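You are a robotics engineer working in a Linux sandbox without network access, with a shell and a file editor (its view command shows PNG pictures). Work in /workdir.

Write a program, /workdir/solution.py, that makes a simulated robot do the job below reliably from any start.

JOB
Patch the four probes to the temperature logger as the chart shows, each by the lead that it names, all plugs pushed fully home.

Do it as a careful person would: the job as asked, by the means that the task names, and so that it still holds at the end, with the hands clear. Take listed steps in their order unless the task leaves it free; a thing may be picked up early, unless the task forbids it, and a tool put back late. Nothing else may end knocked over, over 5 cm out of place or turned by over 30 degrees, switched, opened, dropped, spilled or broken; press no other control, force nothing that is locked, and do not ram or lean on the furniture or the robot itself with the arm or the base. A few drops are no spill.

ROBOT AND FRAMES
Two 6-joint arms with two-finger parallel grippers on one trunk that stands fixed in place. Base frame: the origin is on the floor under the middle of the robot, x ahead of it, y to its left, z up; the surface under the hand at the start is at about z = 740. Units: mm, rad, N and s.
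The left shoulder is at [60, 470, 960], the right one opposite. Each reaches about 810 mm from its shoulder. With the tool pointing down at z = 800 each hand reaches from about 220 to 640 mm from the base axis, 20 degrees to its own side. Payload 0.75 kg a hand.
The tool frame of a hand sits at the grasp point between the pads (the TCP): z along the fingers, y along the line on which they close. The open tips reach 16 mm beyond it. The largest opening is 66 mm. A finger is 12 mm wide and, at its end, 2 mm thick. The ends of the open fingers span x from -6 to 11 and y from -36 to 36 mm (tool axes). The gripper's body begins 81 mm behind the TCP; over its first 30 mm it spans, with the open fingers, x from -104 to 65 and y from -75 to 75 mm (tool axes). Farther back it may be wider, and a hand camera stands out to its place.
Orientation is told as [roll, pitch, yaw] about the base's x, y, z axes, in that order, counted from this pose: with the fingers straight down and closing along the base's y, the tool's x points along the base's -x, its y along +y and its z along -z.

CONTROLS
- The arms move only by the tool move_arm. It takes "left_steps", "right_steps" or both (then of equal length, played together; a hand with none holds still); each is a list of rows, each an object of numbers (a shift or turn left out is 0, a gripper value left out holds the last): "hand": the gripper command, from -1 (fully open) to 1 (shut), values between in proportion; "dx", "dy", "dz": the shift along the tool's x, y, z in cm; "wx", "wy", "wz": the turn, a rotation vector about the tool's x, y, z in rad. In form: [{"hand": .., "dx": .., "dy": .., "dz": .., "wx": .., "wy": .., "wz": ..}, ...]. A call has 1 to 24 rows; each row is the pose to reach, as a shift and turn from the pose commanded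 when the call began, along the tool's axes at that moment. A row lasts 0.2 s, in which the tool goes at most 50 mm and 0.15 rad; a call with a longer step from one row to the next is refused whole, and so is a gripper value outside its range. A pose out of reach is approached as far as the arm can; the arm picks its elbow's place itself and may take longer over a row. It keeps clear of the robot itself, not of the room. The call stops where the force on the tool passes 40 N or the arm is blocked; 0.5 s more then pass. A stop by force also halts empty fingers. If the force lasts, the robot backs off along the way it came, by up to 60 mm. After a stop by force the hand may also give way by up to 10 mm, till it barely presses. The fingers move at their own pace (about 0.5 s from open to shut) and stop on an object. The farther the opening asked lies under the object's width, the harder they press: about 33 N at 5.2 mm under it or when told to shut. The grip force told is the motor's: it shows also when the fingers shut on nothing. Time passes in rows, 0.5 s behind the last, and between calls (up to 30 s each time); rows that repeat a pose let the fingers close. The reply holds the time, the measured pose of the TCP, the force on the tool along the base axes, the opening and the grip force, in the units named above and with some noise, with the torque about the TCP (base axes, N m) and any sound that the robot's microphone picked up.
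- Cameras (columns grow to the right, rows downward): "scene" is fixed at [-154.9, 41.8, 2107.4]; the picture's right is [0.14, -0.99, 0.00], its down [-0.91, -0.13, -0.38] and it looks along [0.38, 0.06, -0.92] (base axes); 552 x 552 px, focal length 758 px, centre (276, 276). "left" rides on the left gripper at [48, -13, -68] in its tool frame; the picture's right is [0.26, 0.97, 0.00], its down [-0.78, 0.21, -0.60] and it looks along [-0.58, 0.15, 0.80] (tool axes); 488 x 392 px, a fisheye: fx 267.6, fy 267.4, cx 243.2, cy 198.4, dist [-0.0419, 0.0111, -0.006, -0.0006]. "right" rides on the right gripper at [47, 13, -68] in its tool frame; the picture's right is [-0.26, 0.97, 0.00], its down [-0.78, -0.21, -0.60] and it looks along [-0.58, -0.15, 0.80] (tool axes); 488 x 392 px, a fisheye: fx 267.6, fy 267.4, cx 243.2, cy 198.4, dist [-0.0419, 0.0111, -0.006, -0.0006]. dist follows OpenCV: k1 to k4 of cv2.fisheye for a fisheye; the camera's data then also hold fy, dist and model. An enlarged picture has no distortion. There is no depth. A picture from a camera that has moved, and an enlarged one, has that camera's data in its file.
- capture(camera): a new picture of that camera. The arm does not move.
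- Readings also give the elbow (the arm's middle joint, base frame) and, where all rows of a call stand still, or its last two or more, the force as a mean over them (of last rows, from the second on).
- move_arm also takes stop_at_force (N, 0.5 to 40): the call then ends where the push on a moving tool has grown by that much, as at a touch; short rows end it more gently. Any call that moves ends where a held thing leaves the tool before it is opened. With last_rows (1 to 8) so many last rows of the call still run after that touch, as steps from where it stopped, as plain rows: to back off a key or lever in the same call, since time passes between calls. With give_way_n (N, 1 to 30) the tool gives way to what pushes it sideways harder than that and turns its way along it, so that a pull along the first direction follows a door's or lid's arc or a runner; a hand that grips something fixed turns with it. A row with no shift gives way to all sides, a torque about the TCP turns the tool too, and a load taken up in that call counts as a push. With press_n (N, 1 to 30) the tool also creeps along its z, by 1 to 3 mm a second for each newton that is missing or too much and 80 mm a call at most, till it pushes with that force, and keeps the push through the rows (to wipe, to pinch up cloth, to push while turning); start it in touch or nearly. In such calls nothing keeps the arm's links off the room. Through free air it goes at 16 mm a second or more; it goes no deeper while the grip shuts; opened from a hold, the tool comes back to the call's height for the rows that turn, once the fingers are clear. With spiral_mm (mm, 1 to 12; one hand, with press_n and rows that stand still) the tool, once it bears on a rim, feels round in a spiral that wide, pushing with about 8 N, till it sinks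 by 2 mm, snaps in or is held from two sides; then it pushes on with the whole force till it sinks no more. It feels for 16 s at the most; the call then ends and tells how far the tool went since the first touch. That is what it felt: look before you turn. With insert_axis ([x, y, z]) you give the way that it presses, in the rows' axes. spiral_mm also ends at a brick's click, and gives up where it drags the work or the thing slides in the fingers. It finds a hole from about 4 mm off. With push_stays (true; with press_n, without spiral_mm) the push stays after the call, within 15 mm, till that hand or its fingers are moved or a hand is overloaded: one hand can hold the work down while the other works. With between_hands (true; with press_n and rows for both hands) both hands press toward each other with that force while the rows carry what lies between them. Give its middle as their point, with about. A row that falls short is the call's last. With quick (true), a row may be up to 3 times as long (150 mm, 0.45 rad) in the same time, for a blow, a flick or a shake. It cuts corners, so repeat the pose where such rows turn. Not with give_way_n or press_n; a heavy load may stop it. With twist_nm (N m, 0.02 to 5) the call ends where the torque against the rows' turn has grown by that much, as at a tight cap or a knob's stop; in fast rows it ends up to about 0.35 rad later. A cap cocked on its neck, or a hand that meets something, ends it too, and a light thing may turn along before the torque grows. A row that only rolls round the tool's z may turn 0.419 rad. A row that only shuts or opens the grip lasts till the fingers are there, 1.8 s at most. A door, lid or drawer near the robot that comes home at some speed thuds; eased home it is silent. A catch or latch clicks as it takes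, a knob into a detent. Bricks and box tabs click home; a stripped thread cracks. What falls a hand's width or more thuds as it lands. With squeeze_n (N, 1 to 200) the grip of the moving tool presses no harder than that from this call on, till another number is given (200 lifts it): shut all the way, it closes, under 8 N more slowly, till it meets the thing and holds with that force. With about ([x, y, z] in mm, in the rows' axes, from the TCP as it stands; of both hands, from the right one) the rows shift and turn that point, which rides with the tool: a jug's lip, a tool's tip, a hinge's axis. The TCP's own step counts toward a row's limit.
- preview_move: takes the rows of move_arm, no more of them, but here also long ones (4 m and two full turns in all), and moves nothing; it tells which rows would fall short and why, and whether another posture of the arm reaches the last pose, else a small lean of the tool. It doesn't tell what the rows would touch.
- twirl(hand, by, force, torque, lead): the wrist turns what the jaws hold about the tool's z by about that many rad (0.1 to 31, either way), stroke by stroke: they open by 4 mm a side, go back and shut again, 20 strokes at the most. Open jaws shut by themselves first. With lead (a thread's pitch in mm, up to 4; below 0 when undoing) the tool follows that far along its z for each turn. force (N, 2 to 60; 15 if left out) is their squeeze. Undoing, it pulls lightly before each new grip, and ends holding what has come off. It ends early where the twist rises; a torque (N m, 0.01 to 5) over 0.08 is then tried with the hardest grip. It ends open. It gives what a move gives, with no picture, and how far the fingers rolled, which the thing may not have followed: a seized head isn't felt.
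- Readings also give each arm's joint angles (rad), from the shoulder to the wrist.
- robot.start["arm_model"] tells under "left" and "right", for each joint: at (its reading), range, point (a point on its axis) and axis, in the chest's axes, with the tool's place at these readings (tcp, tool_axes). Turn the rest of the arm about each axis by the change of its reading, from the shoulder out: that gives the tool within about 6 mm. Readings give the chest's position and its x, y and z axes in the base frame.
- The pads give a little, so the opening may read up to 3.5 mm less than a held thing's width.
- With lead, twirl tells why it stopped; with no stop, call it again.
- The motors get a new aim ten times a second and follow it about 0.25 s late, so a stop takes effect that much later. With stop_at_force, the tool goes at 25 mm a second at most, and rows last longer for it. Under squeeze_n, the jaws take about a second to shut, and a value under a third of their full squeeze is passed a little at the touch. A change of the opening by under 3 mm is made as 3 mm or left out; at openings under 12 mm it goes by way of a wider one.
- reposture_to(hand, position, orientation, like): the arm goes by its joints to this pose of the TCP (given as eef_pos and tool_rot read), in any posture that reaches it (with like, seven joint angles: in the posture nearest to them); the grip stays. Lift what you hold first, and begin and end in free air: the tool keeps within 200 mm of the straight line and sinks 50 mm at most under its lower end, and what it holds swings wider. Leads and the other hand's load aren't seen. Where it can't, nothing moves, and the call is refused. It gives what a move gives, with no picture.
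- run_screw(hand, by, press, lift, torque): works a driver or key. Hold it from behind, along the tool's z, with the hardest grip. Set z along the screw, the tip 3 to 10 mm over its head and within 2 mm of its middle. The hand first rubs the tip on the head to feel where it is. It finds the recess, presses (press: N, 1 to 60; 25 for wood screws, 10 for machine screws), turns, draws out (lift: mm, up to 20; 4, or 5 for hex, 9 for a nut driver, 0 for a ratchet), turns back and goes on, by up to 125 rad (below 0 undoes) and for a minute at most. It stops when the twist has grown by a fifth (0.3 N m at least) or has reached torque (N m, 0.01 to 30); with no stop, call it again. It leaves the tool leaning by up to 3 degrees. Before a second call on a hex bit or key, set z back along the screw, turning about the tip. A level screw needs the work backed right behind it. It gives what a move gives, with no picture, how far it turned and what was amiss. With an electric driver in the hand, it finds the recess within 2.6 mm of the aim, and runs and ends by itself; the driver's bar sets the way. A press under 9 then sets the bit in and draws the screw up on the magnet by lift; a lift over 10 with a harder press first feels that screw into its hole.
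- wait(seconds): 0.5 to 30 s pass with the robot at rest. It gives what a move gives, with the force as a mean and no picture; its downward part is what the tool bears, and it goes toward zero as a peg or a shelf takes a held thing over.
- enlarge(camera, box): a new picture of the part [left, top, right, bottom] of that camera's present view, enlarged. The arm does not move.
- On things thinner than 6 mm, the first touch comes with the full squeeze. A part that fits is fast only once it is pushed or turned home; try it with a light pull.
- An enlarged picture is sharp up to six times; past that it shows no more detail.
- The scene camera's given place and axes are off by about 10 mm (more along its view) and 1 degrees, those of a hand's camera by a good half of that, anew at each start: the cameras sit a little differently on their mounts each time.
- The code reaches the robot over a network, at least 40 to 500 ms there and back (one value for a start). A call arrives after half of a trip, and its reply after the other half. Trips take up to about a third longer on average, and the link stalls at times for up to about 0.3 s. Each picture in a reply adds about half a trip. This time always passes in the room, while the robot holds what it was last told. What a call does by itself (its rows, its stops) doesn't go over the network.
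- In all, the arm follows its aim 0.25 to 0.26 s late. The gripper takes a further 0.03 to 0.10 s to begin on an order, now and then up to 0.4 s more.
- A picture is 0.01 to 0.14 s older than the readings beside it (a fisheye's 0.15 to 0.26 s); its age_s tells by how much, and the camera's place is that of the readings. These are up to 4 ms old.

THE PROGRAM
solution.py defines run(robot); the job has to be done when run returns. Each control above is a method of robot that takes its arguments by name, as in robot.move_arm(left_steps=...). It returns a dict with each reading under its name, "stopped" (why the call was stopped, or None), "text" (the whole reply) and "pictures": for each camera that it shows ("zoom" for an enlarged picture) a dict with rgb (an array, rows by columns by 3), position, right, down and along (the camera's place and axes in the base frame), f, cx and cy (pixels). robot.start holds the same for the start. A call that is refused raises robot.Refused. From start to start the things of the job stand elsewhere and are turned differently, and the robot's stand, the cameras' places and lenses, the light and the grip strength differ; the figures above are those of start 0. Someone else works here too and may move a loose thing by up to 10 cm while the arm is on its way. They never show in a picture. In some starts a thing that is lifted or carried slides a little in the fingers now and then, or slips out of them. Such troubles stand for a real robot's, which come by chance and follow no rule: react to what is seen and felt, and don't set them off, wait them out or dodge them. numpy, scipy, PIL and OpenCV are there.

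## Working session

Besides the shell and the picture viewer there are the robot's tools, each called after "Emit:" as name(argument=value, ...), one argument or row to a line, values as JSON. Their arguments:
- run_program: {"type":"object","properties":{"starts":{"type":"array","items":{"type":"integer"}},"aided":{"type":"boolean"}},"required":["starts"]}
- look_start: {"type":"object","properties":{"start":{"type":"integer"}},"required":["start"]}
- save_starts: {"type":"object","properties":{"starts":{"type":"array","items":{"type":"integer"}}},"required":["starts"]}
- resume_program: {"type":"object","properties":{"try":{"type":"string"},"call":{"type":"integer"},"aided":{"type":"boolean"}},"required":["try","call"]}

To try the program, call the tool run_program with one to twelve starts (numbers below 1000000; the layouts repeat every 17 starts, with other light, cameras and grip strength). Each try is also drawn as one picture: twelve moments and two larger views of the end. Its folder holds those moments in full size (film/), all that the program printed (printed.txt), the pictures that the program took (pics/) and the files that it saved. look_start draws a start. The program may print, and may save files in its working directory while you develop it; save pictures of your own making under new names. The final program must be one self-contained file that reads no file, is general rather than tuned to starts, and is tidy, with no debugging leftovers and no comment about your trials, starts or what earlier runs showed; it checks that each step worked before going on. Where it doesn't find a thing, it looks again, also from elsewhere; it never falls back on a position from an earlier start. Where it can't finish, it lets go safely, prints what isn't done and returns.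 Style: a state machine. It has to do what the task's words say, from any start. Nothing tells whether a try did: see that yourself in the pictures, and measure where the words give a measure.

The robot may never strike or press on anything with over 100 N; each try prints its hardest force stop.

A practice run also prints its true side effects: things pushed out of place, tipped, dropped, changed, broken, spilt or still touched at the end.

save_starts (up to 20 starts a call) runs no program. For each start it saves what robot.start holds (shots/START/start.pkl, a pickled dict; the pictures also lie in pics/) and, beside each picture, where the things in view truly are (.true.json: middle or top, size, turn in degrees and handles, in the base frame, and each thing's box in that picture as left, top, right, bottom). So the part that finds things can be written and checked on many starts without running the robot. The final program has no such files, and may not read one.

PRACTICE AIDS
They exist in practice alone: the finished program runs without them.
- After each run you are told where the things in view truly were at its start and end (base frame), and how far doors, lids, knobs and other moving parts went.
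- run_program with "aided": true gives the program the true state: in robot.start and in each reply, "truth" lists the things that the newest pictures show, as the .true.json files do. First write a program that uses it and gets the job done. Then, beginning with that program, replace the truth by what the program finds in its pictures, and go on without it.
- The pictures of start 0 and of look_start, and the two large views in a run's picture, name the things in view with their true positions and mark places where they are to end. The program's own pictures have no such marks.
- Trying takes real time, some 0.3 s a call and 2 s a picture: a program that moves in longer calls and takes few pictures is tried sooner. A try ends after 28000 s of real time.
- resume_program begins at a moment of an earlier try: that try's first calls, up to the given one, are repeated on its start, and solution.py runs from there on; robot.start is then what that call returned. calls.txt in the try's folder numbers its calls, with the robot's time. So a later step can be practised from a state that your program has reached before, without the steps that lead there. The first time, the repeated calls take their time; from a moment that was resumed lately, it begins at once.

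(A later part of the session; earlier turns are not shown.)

```bash
cd /workdir && cat src/d_arm.py src/g_plan.py
```

```text
# --------------------------------------------------------------------------- the arms

ROW_KEYS = ("dx", "dy", "dz", "wx", "wy", "wz")
DEAD_BAND = np.array([7.0, 7.5, 7.5, 3.0, 3.0, 6.0]) / 1000     # rad that a joint lags by friction
LAG_FADES = 22.0                                                # s in which a joint creeps after its aim
STIFFNESS = np.array([80.0, 200, 200, 50, 110, 20]) * 1000      # N mm per rad
STAND_FRONT, STAND_TOP, STAND_POSTS = 178.0, 838.0, 400.0       # its x and z, and the y where the arms' posts begin


class Setback(Exception):
    """A step did not work; the state machine decides how to go on."""


def tool_pose(place, yaw=0.0, tilt=0.0, roll=0.0):
    """Fingers down, then tilted forward, rolled about the forward line and turned about the vertical."""
    return frame(place) @ turn(yaw * Z) @ turn(roll * X) @ turn(-tilt * Y) @ frame(axes=DOWN)


def play(plans, gap=None, **options):
    """Command equally long lists of poses, a row each, for one arm or both. Returns the last reply."""
    arms = list(plans)
    for first in range(0, len(plans[arms[0]]), 24):
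        parts = {arm: plans[arm][first:first + 24] for arm in arms}
        reply = arms[0].robot.move_arm(**{f"{arm.name}_steps": arm.rows(parts[arm], gap) for arm in arms}, **options)
        if "out of reach" in reply["text"]:
            reply = dict(reply, stopped=reply["stopped"] or "a pose is out of reach")
        for arm in arms:
            arm.moved(reply, parts[arm][-1])
        if reply["stopped"]:
            break
    return reply


def go(routes, gap=None, step=40.0):
    """Move one arm or both through free air, by way of equally many poses."""
    plans = {arm: [arm.aim] for arm in routes}
    for ends in zip(*routes.values()):
        legs = [(arm, plans[arm][-1], end) for arm, end in zip(routes, ends)]
        count = max(len(arm.path(start, end, step)) for arm, start, end in legs)
        for arm, start, end in legs:
            plans[arm] += arm.path(start, end, step, count)
    count = max(map(len, plans.values())) + 1
    reply = play({arm: (aims + aims[-1:] * count)[1:count] for arm, aims in plans.items()}, gap)
    if reply["stopped"]:
        raise Setback(f"a move was stopped ({reply['stopped']})")


def off_stand(points):
    """How far points are from the space that the robot keeps free round its stand and its shoulders."""
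    top = np.where(np.abs(points[:, 1]) > STAND_POSTS, STAND_TOP + 70, STAND_TOP)
    return np.maximum(points[:, 0] - STAND_FRONT, points[:, 2] - top).min()


class Arm:
    """One arm with its gripper and camera. Poses are in the base frame as this arm reads it."""

    def __init__(self, robot, name):
        self.robot, self.name, self.side = robot, name, 1 if name == "left" else -1
        start = robot.start
        chest = frame(start["chest position"], np.transpose(start["chest axes"]))
        self.linkage = Linkage(start["arm_model"][name], chest)
        self.read(start)
        self.aim, self.lag = self.pose, np.zeros(6)
        self.lens = {key: value for key, value in start["pictures"][name].items() if key != "rgb"}
        self.lens_size = np.array(start["pictures"][name]["rgb"].shape[1::-1])
        self.mount = inv(self.pose) @ View(self.lens).pose
        self.fix = np.eye(4)                # how the camera truly sits on its mount
        self.balance = np.ones(3)           # gains that turn the table grey
        self.boxes = {}                     # by their paleness, where this arm has seen them

    @property
    def table(self):
        """The table's height as this arm reads it."""
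        return self.boxes[self.side > 0].pose[2, 3] - SOCKET_Z

    def clearance(self, points):
        return min(box.distances(points).min() for box in self.boxes.values())

    def read(self, reply):
        def value(key):
            return np.array(reply[f"{self.name}_{key}"], float)

        self.pose = frame(value("eef_pos"), Rotation.from_euler("xyz", value("tool_rot")).as_matrix() @ DOWN)
        self.gap, self.force, self.time = float(value("finger_gap")), value("ft_force"), reply["t"]

    def rows(self, aims, gap):
        steps = [inv(self.aim) @ aim for aim in aims]
        hand = {} if gap is None else {"hand": float(np.clip(1 - 2 * gap / FULL_GAP, -1, 1))}
        return [dict(zip(ROW_KEYS, map(float, np.r_[step[:3, 3] / 10, rotvec(step)])), **hand) for step in steps]

    def moved(self, reply, aim):
        """Take in a move's readings, and reckon how far each joint now lags behind its aim."""
        poses, then = [self.aim, aim, self.pose], self.time
        self.read(reply)
        joints = [self.linkage.solve(pose) for pose in poses + [self.pose]]
        self.aim = self.pose if reply["stopped"] else aim
        if reply["stopped"] or any(angles is None for angles in joints):
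            self.lag = np.zeros(6)
            return
        asked, made = joints[1] - joints[0], joints[3] - joints[2]
        lag = self.lag * np.exp(-max(self.time - then - 3, 0) / LAG_FADES) + asked - made
        self.lag = np.where(np.abs(made) > 3 * DEAD_BAND, np.sign(made), np.clip(lag / DEAD_BAND, -1, 1)) * DEAD_BAND

    def angles(self, pose):
        joints = self.linkage.solve(pose)
        if joints is None:
            raise Setback("a pose is out of reach")
        return joints

    def ease(self, pose, gap=None):
        """The least angle that a pose leaves to a joint's stop, a straight wrist or (at 50 mm a rad) the stand."""
        joints = self.linkage.solve(pose)
        if joints is None:
            return -1.0
        hull = apply(pose, gripper_hull(round(self.gap if gap is None else gap)))
        return min(self.linkage.slack(joints), joints[4] - 0.2, off_stand(hull) / 50)

    def path(self, start, end, step, count=1):
        """Rows along a straight line; the tool turns the way its joints would take it."""
        first, last = self.angles(start), self.angles(end)
        distance, angle = gap_between(start, end)
        count = int(np.ceil(max(distance / step, angle / 0.11, np.abs(last - first).max() / 0.2, count)))
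        while True:
            aims = [start]
            for share in np.arange(1, count) / count:
                between = self.linkage.forward(first + share * (last - first))[0]
                aims.append(frame(start[:3, 3] + share * (end - start)[:3, 3], between[:3, :3]))
            aims.append(end)
            if all(gap_between(a, b)[1] < 0.14 for a, b in zip(aims, aims[1:])):
                return aims[1:]
            count += 2

    def go(self, *poses, gap=None, step=40.0):
        go({self: poses}, gap, step)

    def shift_aim(self, change, step=8.0):
        """Move the aim of each joint by an angle."""
        aim = self.angles(self.aim)
        end = self.linkage.forward(aim + change)[0] @ inv(self.linkage.forward(aim)[0]) @ self.aim
        return play({self: self.path(self.aim, end, step) + [end]})

    def creep(self, target, point=np.zeros(3)):
        """A short, exact move of a point of the tool: each joint's aim leads by what friction holds back."""
        now, wanted = self.angles(self.pose), self.angles(target)
        _, slopes = self.linkage.forward(now)
        lever = self.pose[:3, :3] @ point
        effect = (wanted - now) * norm(slopes[3:] + np.cross(slopes[:3].T, lever).T, axis=0)
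        lead = 0.8 * DEAD_BAND * np.clip(effect / 0.5, -1, 1)
        reply = self.shift_aim(wanted - now + lead - self.lag)
        if reply["stopped"]:
            raise Setback(f"a move was stopped ({reply['stopped']})")

    def yielding(self, force, point):
        """How far the joints' aims must lead for a point of the tool to push with a force."""
        _, slopes = self.linkage.forward(self.angles(self.pose))
        return slopes.T @ np.r_[np.cross(self.pose[:3, :3] @ point, force), force] / STIFFNESS

    def set_gap(self, gap, **options):
        play({self: [self.aim] * 2}, gap, **options)

    def look(self, points, margin=0.0):
        """An enlarged picture of the given points and a margin (mm) round them."""
        camera = View(self.lens)
        camera.pose = self.pose @ self.mount @ self.fix
        points = np.reshape(points, (-1, 3))
        pixels = camera.project(points)
        pad = margin * camera.focal[0] / norm(points - camera.eye, axis=1, keepdims=True)
        low = np.clip((pixels - pad).min(0), 0, self.lens_size - 60)
        return self.enlarge(np.r_[low, np.clip((pixels + pad).max(0), low + 60, self.lens_size)])

    def enlarge(self, box):
        """A picture of this hand's camera with the table's tint taken out; .tool is the tool's pose in it."""
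        reply = self.robot.enlarge(camera=self.name, box=[int(side) for side in box])
        view = View(reply["pictures"]["zoom"], self.fix)
        view.tool, view.gap = view.pose @ inv(self.mount @ self.fix), self.gap
        tint = table_tint(view, self.boxes.values())
        self.balance = self.balance if tint is None else tint
        view.rgb = view.rgb * self.balance.astype(np.float32)
        return view
# --------------------------------------------------------------------------- planning grips and places

TILT = 0.35                 # the hand leans back from the pin by this much, to stay clear of the box's face
PIN_TIP = (PLUG_HALF[0] + PIN_LENGTH) * X
EASE = 0.08                 # rad that a planned pose must leave to every joint
WIDE = 34.0                 # the opening with which a hand comes up to a plug
HOVER = 100.0               # mm back along the fingers from where a plug is looked at first

# tool is the hand's pose in the levelled plug's frame. A rolled hand's lower finger meets the table early, so
# it stays back by rise (mm) till the fingers have closed from gap to snug.
Grip = namedtuple("Grip", "tool gap snug rise flipped cost")


def grip_pose(along=0.0, deep=3.3, tilt=TILT, roll=0.0, yaw=0.0):
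    """The hand in a plug's frame, with the fingertips deep (mm) past the plug's axis."""
    return (frame(along * X) @ turn(yaw * Z) @ turn(roll * X) @ tool_pose(-deep * Z, 0, tilt)
            @ frame([-0.5, 0, -TIP_Z]))


def grip_figures(held):
    """For a plug's pose in the tool: how far along it the fingertips are, how deep, and the hand's tilt."""
    along = apply(inv(held), [0.5, 0, TIP_Z])[0]
    return np.array([along, TIP_Z - held[2, 3] - along * held[2, 0], np.arcsin(held[2, 0])])


def well_held(held):
    along, deep, tilt = grip_figures(held)
    return -11.5 < along < 7 and deep > -1.5 and 0.17 < tilt < 0.7


def untwisted(held):
    """A plug's pose in the tool, rolled about its pin till it is square to the pads; and the roll taken out."""
    pin = held[:3, 0]
    up = unit(np.cross(pin, Y * np.sign(held[1, 1])))
    square = frame(held[:3, 3], np.stack([pin, np.cross(up, pin), up], 1))
    return square, np.arctan2(held[:3, 1] @ up, held[:3, 2] @ up)


def between_pads(held, gap):
    """How a plug comes to lie in the tool, as untwisted gives it; a wide gap means a grip across its edges."""
    square, twist = untwisted(held)
    square[:3, 0], square[1, 3] = unit(square[:3, 0] * (1 - Y)), 0
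    most = max(gap - 13.3, 0) / 8
    return untwisted(square)[0], float(np.clip(twist, -most, most))


def backed(tool, distance):
    return tool @ frame(-distance * Z)


def levelled(plug):
    return frame(plug[:3, 3]) @ turn(heading(plug) * Z)


def before(socket, standoff, roll=0.0):
    """The pose of a plug whose tip stands off a socket by so many mm."""
    return socket @ frame(-PIN_TIP - standoff * X) @ turn(roll * X)


def insertion_roll(arm, socket, held):
    """The least roll about the pin with which an arm can push a held plug home; None if there is none."""
    for roll in sorted(np.arange(-0.7, 0.71, 0.05), key=abs):
        tools = [raised(before(socket, standoff, roll), up) @ inv(held) for standoff, up in ((25, 45), (-22, 0))]
        if all(arm.ease(tool) > EASE for tool in tools):
            return roll
    return None


def unwound(arm, tool, yaw):
    """Whether the wrist gets from the heading 0 to a pose by turning through yaw, not the other way round."""
    straight = arm.linkage.solve(tool_pose(tool[:3, 3]))
    return straight is None or abs(arm.angles(tool)[5] - straight[5] - arm.side * yaw) < 2.5


def plan_grip(arm, plug, side, clutter=np.zeros((0, 3)), shun=()):
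    """The best grip on a lying plug; side is 1 for a lead's left end. None if it is out of reach.

    clutter holds the points of other leads, shun the grips that have failed.
    """
    yaw = wrapped(heading(plug), side * np.pi / 2)
    level = levelled(plug)
    clutter = apply(inv(level), clutter) * [1, 1, 0]
    near = arm.clearance(plug[None, :3, 3]) < 130 or plug[0, 3] < STAND_FRONT + 100
    choices = []
    for flipped, skew, tilt, roll in product((0, 1), (0, -0.25, 0.25), (TILT, 0.24, 0.5),
                                             np.arange(-0.6, 0.61, 0.1) if near else (0, -0.2, 0.2, -0.4, 0.4)):
        cost = 12 * flipped + 8 * abs(skew) + 10 * abs(tilt - TILT) + 3 * abs(roll) + 12 * roll ** 2
        choices.append((cost, flipped, skew - side * np.pi * flipped, tilt, roll))
    best = None
    for base, flipped, skew, tilt, roll in sorted(choices):
        if best and base >= best.cost:
            break
        tool = level @ grip_pose(0, 2, tilt, roll, skew)
        if arm.ease(tool, 0) < 0 or arm.ease(backed(tool, 50), WIDE) < EASE or not unwound(arm, tool, yaw + skew):
            continue
        width = 14 + 7 * abs(np.sin(roll)) + 10 * abs(np.sin(skew))
        for along, spare, high in product((0, -4, 4, -8), (11, 6), (False, True)):
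            gap, snug = width + spare, width + 2.5
            sink = (snug / 2 + 1) * abs(np.sin(roll)) + 5 * np.sin(tilt) + (4.7 if high else 1.0)
            grip = grip_pose(along * (1 - 2 * flipped), (PLUG_HALF[2] - sink) / np.cos(roll), tilt, roll, skew)
            if arm.ease(level @ grip, gap) < EASE:
                continue
            x, y, _ = apply(turn(-skew * Z), clutter - apply(grip, TIP_Z * Z)).T
            under = np.sum((np.abs(x) < 7) & (np.abs(y) < gap / 2 + 3.5))
            hull = gripper_hull(round(gap))
            wanted = np.clip(0.15 * (TIP_Z - hull[:, 2]), 1, 12)
            squeeze = max(np.max(wanted - box.distances(apply(level @ grip, hull))) for box in arm.boxes.values())
            cost = (base + 0.12 * abs(along) + 0.15 * (11 - spare) + high * (2 + 20 * abs(roll))
                    + min(under, 120) * (0.03 if high else 0.15) + 1.5 * max(squeeze, 0)
                    + 3 * sum(np.exp(-norm((level @ grip - failed)[:3, 3]) / 4) for failed in shun))
            if best is None or cost < best.cost:
                best = Grip(grip, gap, snug, (gap - snug) / 2 * abs(np.tan(roll)), bool(flipped), cost)
    return best


def first_easy(arm, poses, gap=None):
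    """The first of some poses that an arm reaches with ease."""
    for pose in poses:
        if arm.ease(pose, gap) > EASE:
            return pose
    raise Setback("a pose is out of reach")


def lookout(arm, place, tilt):
    """A pose for a picture, drawn toward the arm's shoulder as far as need be."""
    homeward = np.array([200, arm.side * 380, place[2]]) - place
    return first_easy(arm, (tool_pose(place + share * homeward, 0, tilt) for share in np.arange(0, 1.01, 0.1)))


def free_spot(arm, held, side, taker, anchor, clutter):
    """Where an arm can lay a held plug so that the taker can grip it well; anchor is the lead's other end."""
    here, nearest = (arm.pose @ held)[:3, 3], cKDTree(clutter[:, :2]) if len(clutter) else None
    face = min(box.pose[0, 3] for box in arm.boxes.values())
    spots = grid(face - np.arange(100, 221, 15), here[1] + np.arange(-300, 301, 15), [arm.table + PLUG_HALF[2]])
    room = np.minimum(nearest.query(spots[:, :2])[0], 35) if nearest else np.full(len(spots), 35)
    costs = norm(spots - here, axis=1) / 100 + (35 - room) / 6 + np.maximum(norm(spots - anchor, axis=1) - 490, 0)
    for spot in spots[np.argsort(costs)]:
        away = np.arctan2(*(spot - anchor)[1::-1])
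        for yaw in sorted(side * np.radians([80, 55, 30]), key=lambda yaw: abs(wrapped(yaw - away))):
            plug = frame(spot) @ turn(yaw * Z)
            if (min(arm.ease(raised(plug @ inv(held), up)) for up in (0, 60)) > EASE
                    and min(taker.ease(backed(plug @ grip_pose(), back), WIDE) for back in (0, HOVER)) > 2 * EASE):
                return plug
    raise Setback("there is no free place to lay a plug down")
```

```bash
cd /workdir && sed -n 1,300p src/z_run.py
```

```text
# --------------------------------------------------------------------------- the job

OPEN = FULL_GAP
HOLDING = (10.0, 15.8)      # the openings that the fingers read round one plug
HANDS_APART = 260.0
MOST_SETBACKS = 8           # for one plug


class State(Enum):
    CALIBRATE = auto()
    FIND_BOXES = auto()
    READ_CHART = auto()
    MEASURE_SOCKETS = auto()
    SURVEY = auto()
    PICK = auto()
    LIFT = auto()
    BRING = auto()
    ALIGN = auto()
    PUSH = auto()
    RELEASE = auto()
    LAY_DOWN = auto()
    RECOVER = auto()
    INSPECT = auto()
    FINISH = auto()
    DONE = auto()


class End:
    """One end of a lead, and the socket that it is meant for."""

    def __init__(self, colour, pale, index):
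        self.colour, self.pale, self.index, self.side = colour, pale, index, 1 if pale else -1
        self.arm = self.box = None          # the arm that reaches the socket, and the box's pose as it reads it
        self.sightings = {}                 # by arm, where the plug was last seen lying
        self.holder = self.held = None      # the arm that has the plug, and the plug's pose in its tool
        self.twist = 0.0                    # how far it is rolled there about its pin, beyond that pose
        self.roll = 0.0                     # how far the hand is rolled about the pin to put it in
        self.failed_grips, self.setbacks = [], 0
        self.home = False

    def __str__(self):
        return f"the {self.colour} plug for socket {self.index + 1} of the {'probe box' if self.pale else 'logger'}"

    @property
    def socket(self):
        return self.box @ frame(socket_place(self.index))

    @property
    def plug(self):
        return self.holder.pose @ self.held

    @property
    def place(self):
        """Roughly where the plug is, if that is known."""
        if self.holder:
            return self.plug[:3, 3]
        if self.home:
            return apply(self.socket, -PLUG_HALF[0] * X)
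        return next((pose[:3, 3] for pose in self.sightings.values()), None)


class Job:
    """Each state is a method that returns the next state, or raises Setback."""

    def __init__(self, robot):
        self.robot = robot
        self.left, self.right = self.arms = Arm(robot, "left"), Arm(robot, "right")
        self.labels, self.maps = {}, {}
        self.ends = []                      # all eight
        self.picks = []                     # the (end, arm) still to be gripped for the lead in hand
        self.end = None                     # the one being worked on
        self.setbacks = self.surveys = 0

    def run(self, state=State.CALIBRATE):
        while state is not State.DONE:
            log(state.name, self.end)
            try:
                state = getattr(self, state.name.lower())()
            except (Setback, self.robot.Refused, np.linalg.LinAlgError) as trouble:
                log("SETBACK", trouble)
                state = self.after_setback(state, trouble)

    def after_setback(self, state, trouble):
        print(f"{state.name.lower()}: {trouble}")
        self.setbacks += 1
        if state is State.FINISH:
            return State.DONE
        if state.value < State.SURVEY.value:
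            return state if self.setbacks < 4 else State.FINISH
        if self.end:
            self.end.setbacks += 1
        return State.RECOVER if self.setbacks < 40 else State.FINISH

    def other(self, arm):
        return self.right if arm is self.left else self.left

    def mate(self, end):
        return next(mate for mate in self.ends if mate.colour == end.colour and mate is not end)

    def in_hand(self):
        return [end for end in self.ends if end.holder]

    def perch(self, arm, variant=0):
        """Where an arm waits, high over its half of the table, which its camera then overlooks."""
        x, y = arm.boxes[arm.side > 0].pose[:2, 3] if arm.boxes else (500, 70 + arm.side * 150)
        forward, outward = ((0, 0), (70, -90), (40, 110), (-30, -60))[variant % 4]
        return lookout(arm, np.array([max(x - 255 + forward, 185), y + arm.side * (100 + outward), 1130]), 0.12)

    # ---- getting to know the bench

    def calibrate(self):
        """Find out how each camera sits on its hand, by the look of the fingers."""
        best = {arm: 0.0 for arm in self.arms}
        for x, y in ((280, 400), (250, 300), (330, 480)):
            arms = [arm for arm in self.arms if best[arm] < 0.9]
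            if arms:
                go({arm: [tool_pose([x, arm.side * y, 940])] for arm in arms}, gap=50)
            for arm in arms:
                view = arm.look(apply(arm.pose, finger_outline(arm.gap)[:, 0]), 10)
                fit = fit_fingers(view)
                log("fingers", arm.name, fit.found.mean(), (inv(fit.pose) @ view.pose)[:3, 3])
                if fit.found.mean() > best[arm]:
                    best[arm], arm.fix = fit.found.mean(), inv(arm.mount) @ inv(fit.pose) @ view.pose
                    note("fix", (arm.name, arm.fix))
        if min(best.values()) < 0.55:
            raise Setback("a camera does not show its fingers clearly")
        return State.FIND_BOXES

    def locate_box(self, arm, pale, guesses):
        """Look for a box at each guess in turn. Returns it and a close view of its face, or None twice."""
        for x, y in guesses:
            for _ in range(2):
                arm.go(lookout(arm, np.array([x - 160, y, 1000]), 0.55), gap=OPEN)
                rough = find_socket_row(arm.look(grid([x - 70, x + 70], [y - 200, y + 200], [780]), 15), pale)
                view = arm.look(apply(rough, grid([0], [-112, 112], [-12, 38])))
                fit = fit_sockets(view, rough, pale, [0.05] * 3 + [15] * 3, 2.5)
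                met = fit.found.sum() / len(socket_outline(0, pale))
                log("box", arm.name, pale, fit.pose[:3, 3], met)
                if met > 3.3:
                    return Box(fit.pose, pale), view
                if met < 1.5:
                    break
                x, y = fit.pose[:2, 3]
        return None, None

    def find_boxes(self):
        for arm in self.arms:
            pale, middle = arm.side > 0, 80 + arm.side * 160
            box, view = self.locate_box(arm, pale, [(510, middle + shift) for shift in (0, 150, -150)])
            if box is None:
                raise Setback(f"the {'probe box' if pale else 'logger'} is not to be seen")
            arm.boxes[pale] = box
            self.labels[pale] = [label_shape(view, box.socket(index)) for index in range(4)]
            arm.go(self.perch(arm, 2))
        for arm in self.arms:
            known = self.other(arm).boxes[arm.side < 0]
            arm.boxes[known.pale] = self.locate_box(arm, known.pale, [known.pose[:2, 3]])[0] or known
            arm.go(self.perch(arm, 2))
        return State.READ_CHART

    def read_chart(self):
        middle = np.mean([box.pose[:3, 3] for box in self.left.boxes.values()], 0)
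        for arm, aside, tilt in product(self.arms, (70, -40, 170), (1.1, 1.25)):
            arm.go(lookout(arm, np.array([middle[0] - 140, middle[1] + arm.side * aside, 1090]), tilt))
            view = arm.look(grid([middle[0] + 230], middle[1] + np.array([-330, 380]), [800, 1020]))
            rows = find_chart_rows(view)
            if rows:
                corners = on_chart(rows[1], (-1.2, 1.7), (-0.8, 3.6)).reshape(-1, 2)
                view = arm.look(view.eye + 500 * view.rays(corners))
            patches = read_chart(view, [self.labels[True], self.labels[False]])
            arm.go(self.perch(arm, 2))
            if patches:
                print("chart:", ", ".join(f"probe {a + 1} - {name} - CH {b + 1}" for name, (a, b) in patches.items()))
                self.ends = [End(colour, pale, index) for colour, sockets in patches.items()
                             for pale, index in zip((True, False), sockets)]
                return State.MEASURE_SOCKETS
        raise Setback("the chart cannot be read")

    def measure_sockets(self):
        """Give each socket an arm that reaches it, and let that arm see it from where it will work."""
        nominal = inv(grip_pose())
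        for end in self.ends:
            rolls = {arm: insertion_roll(arm, arm.boxes[end.pale].socket(end.index), nominal) for arm in self.arms}
            able = [arm for arm in self.arms if rolls[arm] is not None]
            if not able:
                raise Setback(f"no arm reaches the socket of {end}")
            end.arm = min(able, key=lambda arm: abs(rolls[arm]) + 0.58 * (arm.side != end.side))
            end.roll, end.box = rolls[end.arm], end.arm.boxes[end.pale].pose
        for arm in self.arms:
            for end in sorted((end for end in self.ends if end.arm is arm), key=lambda end: -end.socket[1, 3]):
                arm.go(raised(before(end.socket, 40, end.roll), 15) @ grip_pose(), gap=OPEN)
                view = arm.look(apply(end.socket, grid([0], [-PITCH, PITCH], [0])), 22)
                steps = np.arange(-15, 15.1, 1.0)
                _, rough = best_shift(view, 100 * np.log(view.rgb + 30), socket_outline(end.index, end.pale), end.box,
                                      grid([-5, 0, 5], steps, steps), 0.8 * pixel_scale(view, end.socket[:3, 3]))
                near = [index for index in range(4) if abs(index - end.index) < 2]
                fit = fit_sockets(view, rough, end.pale, [0.03] * 3 + [8] * 3, 2, near)
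                log("socket", end, arm.name, end.roll, (fit.pose - end.box)[:3, 3], np.degrees(rotvec(fit.pose)), fit.found.mean(), len(fit.found))
                if fit.found.mean() < 0.7:
                    raise Setback(f"the socket of {end} is not to be seen")
                end.box = fit.pose
            arm.go(self.perch(arm))
        return State.SURVEY

    # ---- taking up a lead

    def map_table(self, arms, variant):
        """Look at the table from above and note where each loose plug lies."""
        go({arm: [self.perch(arm, variant)] for arm in arms}, gap=OPEN)
        for arm in arms:
            face, y = arm.boxes[arm.side > 0].pose[0, 3], arm.pose[1, 3]
            views = [arm.look(grid([face - 310, face + 40], [y + a, y + b], [TABLE_Z])) for a, b in ((-280, 15), (-15, 280))]
            self.maps[arm] = TableMap(views, (face - 370, y - 340), (face + 140, y + 340), arm.table + 7, arm.boxes.values())
            self.maps[arm].eye = views[0].eye
        for colour in COLOURS:
            lead = [end for end in self.ends if end.colour == colour]
            loose = [end for end in lead if not end.home and not end.holder]
            found = []
            for score, arm, pose in sorted(((plug.score, arm, plug.pose) for arm in arms
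                                            for plug in self.maps[arm].plugs(colour)), key=lambda seen: -seen[0]):
                sight = unit(pose[:3, 3] - self.maps[arm].eye)
                if any(norm(np.cross(sight, end.place - pose[:3, 3])) < 40 for end in lead if end not in loose):
                    continue
                same = [seen for seen in found if any(gap_between(pose, other)[0] < 50 for other in seen.values())]
                if same:
                    same[0].setdefault(arm, pose)
                else:
                    found.append({arm: pose})
            found = sorted(found[:len(loose)], key=lambda seen: -next(iter(seen.values()))[1, 3])
            if len(found) == 1 and len(loose) == 2:
                found = found + [{}] if next(iter(found[0].values()))[1, 0] > 0 else [{}] + found
            for end, seen in zip(loose, found + [{}, {}]):
                end.sightings = seen

    def clutter(self, table_map, colour):
        return table_map.points(np.any([mask for name, mask in table_map.masks.items() if name != colour], 0))

    def grip_for(self, end, arm):
        plug = end.sightings.get(arm, next(iter(end.sightings.values()), None))
        return None if plug is None else plan_grip(arm, plug, end.side)

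    def survey(self):
        """Choose the next lead, and the hands that take its plugs."""
        self.end = None
        open_ends = [end for end in self.ends if not end.home and end.setbacks < MOST_SETBACKS]
        if not open_ends:
            return State.INSPECT
        colours = sorted({end.colour for end in open_ends})
        for variant in range(4):
            self.map_table(self.arms, variant)
            log("seen", [(end.colour[0], end.side, end.place.round() if end.sightings else None) for end in open_ends])
            for colour in sorted(colours, key=lambda colour: self.rank(colour, colours)):
                lead = [end for end in open_ends if end.colour == colour]
                if variant < 2 and not all(end.sightings for end in lead):
                    break
                self.picks = []
                for end in lead:
                    first = end.arm if len(lead) == 1 else self.arms[end.side < 0]
                    free = [arm for arm in (first, self.other(first)) if arm not in [pick[1] for pick in self.picks]]
                    self.picks += [(end, arm) for arm in free if self.grip_for(end, arm)][:1]
                if self.picks:
                    return State.PICK
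        for end in open_ends:
            end.setbacks += MOST_SETBACKS // 2
        raise Setback("no loose plug is to be seen within reach")

    def rank(self, colour, colours):
        """A lead that is half done comes first, then one that lies on top, then the one nearest the boxes."""
        lead = [end for end in self.ends if end.colour == colour]
        above = sum(any(chart.lies_over(other, colour) for chart in self.maps.values()) for other in colours if other != colour)
        back = max([end.place[0] for end in lead if end.sightings], default=0)
        return sum(end.setbacks for end in lead) // 3, not any(end.home for end in lead), above, -back

    def see_lying(self, arm, end, plug, span, depth):
        view = arm.look(plug[:3, 3], 26 + 2 * span)
        fit = fit_lying_plug(view, end.colour, plug, span, depth)
        share = colour_share(view, end.colour, fit.pose)
        log("lying", fit.pose[:3, 3], np.degrees(Rotation.from_matrix(fit.pose[:3, :3]).as_euler("xyz")), fit.found.mean(), share)
        if fit.found.mean() < 0.35 or share < 0.4:
            raise Setback(f"{end} is no longer where it was")
        return fit.pose

    def hover(self, arm, tool):
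        """Come down from above to a place back along the fingers from a grip."""
        pose = first_easy(arm, (backed(tool, back) for back in (HOVER, 0.75 * HOVER, 50)), WIDE)
        route = [first_easy(arm, (raised(pose, up) for up in (70, 35, 0)), WIDE), pose]
        if gap_between(arm.aim, pose)[1] < 0.6 and gap_between(arm.aim, pose)[0] < 100:
            route = [pose]
        elif arm.aim[2, 3] < route[0][2, 3]:
            route = [first_easy(arm, (raised(arm.aim, up) for up in (70, 35, 0)))] + route
        arm.go(*route, gap=WIDE)

    def pick(self):
        end, arm = self.picks[0]
        self.end = end
        grip = self.grip_for(end, arm)
        if grip is None:
            raise Setback(f"{end} is out of sight or reach")
        plug = end.sightings.get(arm, next(iter(end.sightings.values())))
        self.hover(arm, levelled(plug) @ grip.tool)
```

```bash
cd /workdir && sed -n 300,561p src/z_run.py
```

```text
        self.hover(arm, levelled(plug) @ grip.tool)
        view = arm.look(plug[:3, 3], 65)
        around = TableMap([view], plug[:2, 3] - 110, plug[:2, 3] + 110, plug[2, 3], arm.boxes.values(), 6)
        seen = around.plugs(end.colour)
        if not seen:
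            raise Setback(f"{end} is no longer where it was")
        plug = min(seen, key=lambda sighting: gap_between(sighting.pose, plug)[0]).pose
        plug = self.see_lying(arm, end, plug, 5, 14)
        around = TableMap([view], plug[:2, 3] - 45, plug[:2, 3] + 45, plug[2, 3] - 4, arm.boxes.values())
        grip = plan_grip(arm, plug, end.side, self.clutter(around, end.colour), end.failed_grips)
        if grip is None:
            raise Setback(f"{end} is out of reach")
        log("grip", apply(grip.tool, TIP_Z * Z), Rotation.from_matrix(grip.tool[:3, :3] @ DOWN).as_euler("ZXY") * 57.3, grip.gap, grip.cost, arm.clearance(plug[None, :3, 3]))
        if gap_between(arm.aim, levelled(plug) @ grip.tool)[1] > 0.35:
            self.hover(arm, levelled(plug) @ grip.tool)
            plug = self.see_lying(arm, end, plug, 14, 8)
        arm.go(backed(levelled(plug) @ grip.tool, 42))
        plug = self.see_lying(arm, end, plug, 9, 5)
        arm.set_gap(grip.gap)
        arm.creep(backed(levelled(plug) @ grip.tool, 17), TIP_Z * Z)
        plug = self.see_lying(arm, end, plug, 3, 2)
        tool = levelled(plug) @ grip.tool
        end.failed_grips.append(tool)
        if grip.rise > 0.7:
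            arm.creep(backed(tool, grip.rise + 1), TIP_Z * Z)
            log("pre", apply(inv(tool) @ arm.pose, TIP_Z * Z) - TIP_Z * Z, arm.force)
            arm.set_gap(grip.snug)
        arm.creep(tool, TIP_Z * Z)
        log("at", apply(inv(tool) @ arm.pose, TIP_Z * Z) - TIP_Z * Z, arm.force)
        held = inv(arm.pose) @ plug
        arm.set_gap(0)
        log("gap", arm.gap)
        if not HOLDING[0] < arm.gap < HOLDING[1]:
            raise Setback(f"the fingers did not close on {end} alone")
        end.holder, (end.held, end.twist) = arm, between_pads(held, arm.gap)
        end.failed_grips.pop()
        self.picks.pop(0)
        if grip.flipped:
            self.picks = []
            return State.LAY_DOWN
        return State.PICK if self.picks else State.LIFT

    def lift(self):
        """Raise the held plugs clear of the other leads and the boxes, giving their cord a little slack."""
        routes = {}
        for end in self.in_hand():
            arm = end.holder
            if end.plug[2, 3] > arm.table + 30:
                continue
            slack = frame(-6 * end.plug[:3, 0])
            away = frame(-X * max(75 - arm.clearance(end.plug[None, :3, 3]), 0))
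            first = first_easy(arm, (shift @ backed(arm.aim, back) for shift in (slack, np.eye(4)) for back in (25, 12)))
            upper = [away @ slack @ raised(first, up) for up in (45, 25)]
            routes[arm] = [first, first_easy(arm, upper + [first])]
        if routes:
            go(routes, step=15)
        return State.BRING

    # ---- putting a plug in

    def see_held(self, end, loose, view=None):
        """Find the plug in the fingers anew."""
        arm = end.holder
        if arm.gap < HOLDING[0]:
            raise Setback(f"{end} has slipped out")
        view = view or arm.look(end.plug[:3, 3], 30)
        held = end.held @ turn(end.twist * X)
        fit = fit_held_plug(view, end.colour, held, loose)
        if not loose and gap_between(fit.pose, view.tool @ held)[0] > 1:
            fit = fit_held_plug(view, end.colour, held, True)
        share = colour_share(view, end.colour, fit.pose)
        log("held", apply(inv(view.tool) @ fit.pose, [0, 0, 0]), grip_figures(inv(view.tool) @ fit.pose) * [1, 1, 57.3], untwisted(inv(view.tool) @ fit.pose)[1], arm.gap, fit.found.mean(), share)
        if fit.found.mean() < 0.3 or share < 0.5:
            return False
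        end.held, end.twist = untwisted(inv(view.tool) @ fit.pose)
        return True

    def ready(self, end):
        """Whether a plug lies so in the hand that this hand can put it in; sets the roll for that."""
        if end.holder is not end.arm or end.setbacks >= MOST_SETBACKS or not well_held(end.held):
            return False
        roll = insertion_roll(end.arm, end.socket, end.held)
        end.roll = end.roll if roll is None else roll
        return roll is not None

    def bring(self):
        """Carry one plug to above its socket, while the other hand holds the other end nearby."""
        held = self.in_hand()
        if not held:
            return State.SURVEY
        ready = [end for end in held if self.see_held(end, True) and self.ready(end)]
        self.end = end = (ready or held)[0]
        if not ready:
            return State.LAY_DOWN
        routes = {end.arm: [raised(before(end.socket, 25, end.roll), 45) @ inv(end.held)]}
        for mate in held:
            if mate is not end:
                shift = max(HANDS_APART - mate.side * (mate.socket - end.socket)[1, 3], 0) * mate.side * Y
                poses = (frame(shift + 40 * Z) @ before(mate.socket, standoff, roll) @ inv(mate.held)
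                         for standoff in (60, 100, 140, 180, 220) for roll in (0, mate.roll))
                routes[mate.holder] = [first_easy(mate.holder, poses)]
        go(routes, step=22)
        return State.ALIGN

    def see_socket(self, end, loose):
        """Find the held plug and its socket in one picture. Returns the pin's tip in the socket's frame."""
        arm = end.arm
        view = arm.look([end.socket[:3, 3], apply(end.plug, -PIN_TIP)], 16)
        if not self.see_held(end, loose, view):
            raise Setback(f"{end} is not to be made out in the fingers")
        plug = view.tool @ end.held @ turn(end.twist * X)
        fit = fit_ring_past_plug(view, end.box, end.pale, end.index, plug, 5 if loose else 2)
        moved = (fit.pose - end.box)[:3, 3]
        if fit.found.sum() >= 14 and fit.found.mean() > 0.5:
            end.box = fit.pose
        log("ring", moved, fit.found.mean(), len(fit.found), "tip", apply(inv(end.socket) @ end.plug, PIN_TIP), np.degrees(rotvec(inv(before(end.socket, 0, end.roll)) @ end.plug)), "F", arm.force)
        return apply(inv(end.socket) @ end.plug, PIN_TIP)

    def align(self):
        """Bring the pin square before the hole, looking after each step."""
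        end, arm = self.end, self.end.arm
        if not self.see_held(end, True) or not self.ready(end):
            return State.LAY_DOWN
        arm.go(before(end.socket, 17, end.roll) @ inv(end.held), step=15)
        self.see_socket(end, True)
        for standoff in (9, 4, 3, 3, 3, 3, 3):
            if not self.ready(end):
                return State.LAY_DOWN
            arm.creep(before(end.socket, standoff, end.roll) @ inv(end.held), apply(end.held, PIN_TIP))
            tip = self.see_socket(end, False)
            if tip[0] > -5.5 and norm(tip[1:]) < 0.9:
                break
        if norm(tip[1:]) > 2:
            raise Setback(f"{end} does not line up with its socket")
        return State.PUSH

    def push(self):
        """Push along the pin, harder and harder, till the plug snaps home."""
        end, arm = self.end, self.end.arm
        axis, point = end.socket[:3, 0], apply(end.held, PIN_TIP)
        tip = apply(inv(end.socket) @ end.plug, PIN_TIP)
        start, rest = arm.pose, arm.angles(arm.aim) - arm.lag - arm.angles(arm.pose)
        centred = frame(-end.socket[:3, 1:3] @ tip[1:]) @ start
        snapped, depth = False, tip[0]

        def press(reach, force):
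            wanted = arm.angles(frame((reach - tip[0]) * axis) @ centred)
            travel = wanted - arm.angles(frame(-3 * axis + (reach - tip[0]) * axis) @ centred)
            lead = 0.8 * DEAD_BAND * np.clip(travel / 0.002, -1, 1) * (force > 0)
            reply = arm.shift_aim(wanted + rest + lead + arm.yielding(force * axis, point) - arm.angles(arm.aim), 4)
            log("press", reach, force, apply(inv(end.socket) @ end.plug, PIN_TIP), arm.force, reply.get("heard"), reply["stopped"])
            return reply, apply(inv(end.socket) @ end.plug, PIN_TIP)[0]

        for force in (1, 3, 6, 10, 14, 18, 22, 26, 30):
            reply, depth = press(min(max(depth, 0) + 3, PIN_LENGTH), force)
            snapped = "snap" in str(reply.get("heard"))
            if snapped or reply["stopped"] or (force >= 10 and depth < 2.5):
                break
        if reply["stopped"]:
            depth = apply(inv(end.socket) @ end.plug, PIN_TIP)[0]
        else:
            press(depth, 0)
        depth = self.see_socket(end, False)[0]
        if snapped and depth > PIN_LENGTH - 2:
            return State.RELEASE
        raise Setback(f"{end} did not go home")

    def release(self):
        end, arm = self.end, self.end.arm
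        end.home, end.holder, end.sightings = True, None, {}
        arm.set_gap(28)
        arm.go(first_easy(arm, (backed(arm.aim, back) for back in (45, 30))), step=15)
        log("seated", self.seated_depth(end))
        self.withdraw(arm)
        self.end = None
        return State.BRING

    def seated_depth(self, end):
        """How deep a plug's pin is in its socket, seen with the hand above it; None if it is not there."""
        view = end.arm.look(apply(end.socket, -16 * X), 36)
        plug = before(end.socket, -PIN_LENGTH, end.roll)
        box = fit_ring_past_plug(view, end.box, end.pale, end.index, plug, 6).pose
        socket = box @ frame(socket_place(end.index))
        plug = before(socket, -PIN_LENGTH, end.roll)
        rough = [plug], np.outer(np.arange(-9, 1.1, 0.75), socket[:3, 0])
        fit = fit_plug(view, end.colour, plug, [0.15, 0.02, 0.02, 5, 0.2, 0.2], 1.5, rough)
        log("seat fit", fit.found.mean(), (box - end.box)[:3, 3])
        if fit.found.mean() < 0.3 or colour_share(view, end.colour, fit.pose) < 0.4:
            return None
        return apply(inv(socket) @ fit.pose, PIN_TIP)[0]

    def withdraw(self, arm):
        """Take an empty hand up and away."""
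        ups = [frame([-back, 0, up]) @ arm.aim for up in (70, 40, 0) for back in (20, 50, 0)]
        arm.go(next((pose for pose in ups if arm.ease(pose) > 0.02), arm.aim), self.perch(arm))

    # ---- when things go otherwise

    def lay_down(self):
        """Put a plug on a free spot of the table, to be gripped anew."""
        end, arm = self.end, self.end.holder
        clutter = np.concatenate([self.clutter(chart, end.colour) for chart in self.maps.values()])
        anchor = self.mate(end).place
        anchor = end.place - 450 * end.side * Y if anchor is None else anchor
        tool = free_spot(arm, end.held, end.side, end.arm, anchor, clutter) @ inv(end.held)
        route = [raised(tool, 45), raised(tool, 12)]
        if end.plug[2, 3] < arm.table + 30:
            route.insert(0, first_easy(arm, (backed(arm.aim, back) for back in (35, 20, 0))))
        arm.go(*route, step=18)
        arm.go(raised(tool, -2), step=5)
        log("laid", end.plug[:3, 3], arm.force)
        end.setbacks += 1
        self.let_go(arm)
        self.end = None
        return State.LIFT

    def let_go(self, arm):
        for end in self.in_hand():
            if end.holder is arm:
                end.holder, end.sightings = None, {arm: end.plug}
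        arm.set_gap(max(arm.gap, 27))
        arm.go(next((pose for pose in (backed(arm.aim, 40), raised(arm.aim, 30)) if arm.ease(pose) > 0.02), arm.aim), step=15)
        self.withdraw(arm)

    def recover(self):
        """Take stock of what the hands still hold, and go on from there."""
        end, self.end = self.end, None
        for arm in self.arms:
            held = [held for held in self.in_hand() if held.holder is arm]
            if not held or arm.gap < HOLDING[0]:
                if arm.aim[2, 3] < 1000:
                    self.let_go(arm)
            elif held[0].arm is arm and apply(inv(held[0].socket) @ held[0].plug, PIN_TIP)[0] > -8 and held[0] is end:
                arm.go(frame(-24 * end.socket[:3, 0]) @ arm.aim, step=5)
        if self.picks and self.in_hand() and self.picks[0][0].setbacks % 3:
            self.map_table([self.picks[0][1]], self.picks[0][0].setbacks - 1)
            return State.PICK
        self.picks = []
        return State.LIFT

    def inspect(self):
        """Look at every plug once more."""
        for arm in self.arms:
            for end in sorted((end for end in self.ends if end.home and end.arm is arm), key=lambda end: -end.socket[1, 3]):
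                tool = backed(before(end.socket, -PIN_LENGTH, end.roll) @ grip_pose(), 45)
                self.hover(arm, backed(tool, -HOVER))
                depth = self.seated_depth(end)
                log("inspect", end, depth)
            self.withdraw(arm)
        return State.FINISH

    def finish(self):
        undone = [str(end) for end in self.ends if not end.home] if self.ends else ["all four leads"]
        print("not done: " + "; ".join(undone) if undone else "all eight plugs are home")
        for arm in self.arms:
            if arm.aim[2, 3] < 1000:
                self.let_go(arm)
        return State.DONE


def run(robot):
    Job(robot).run()
```

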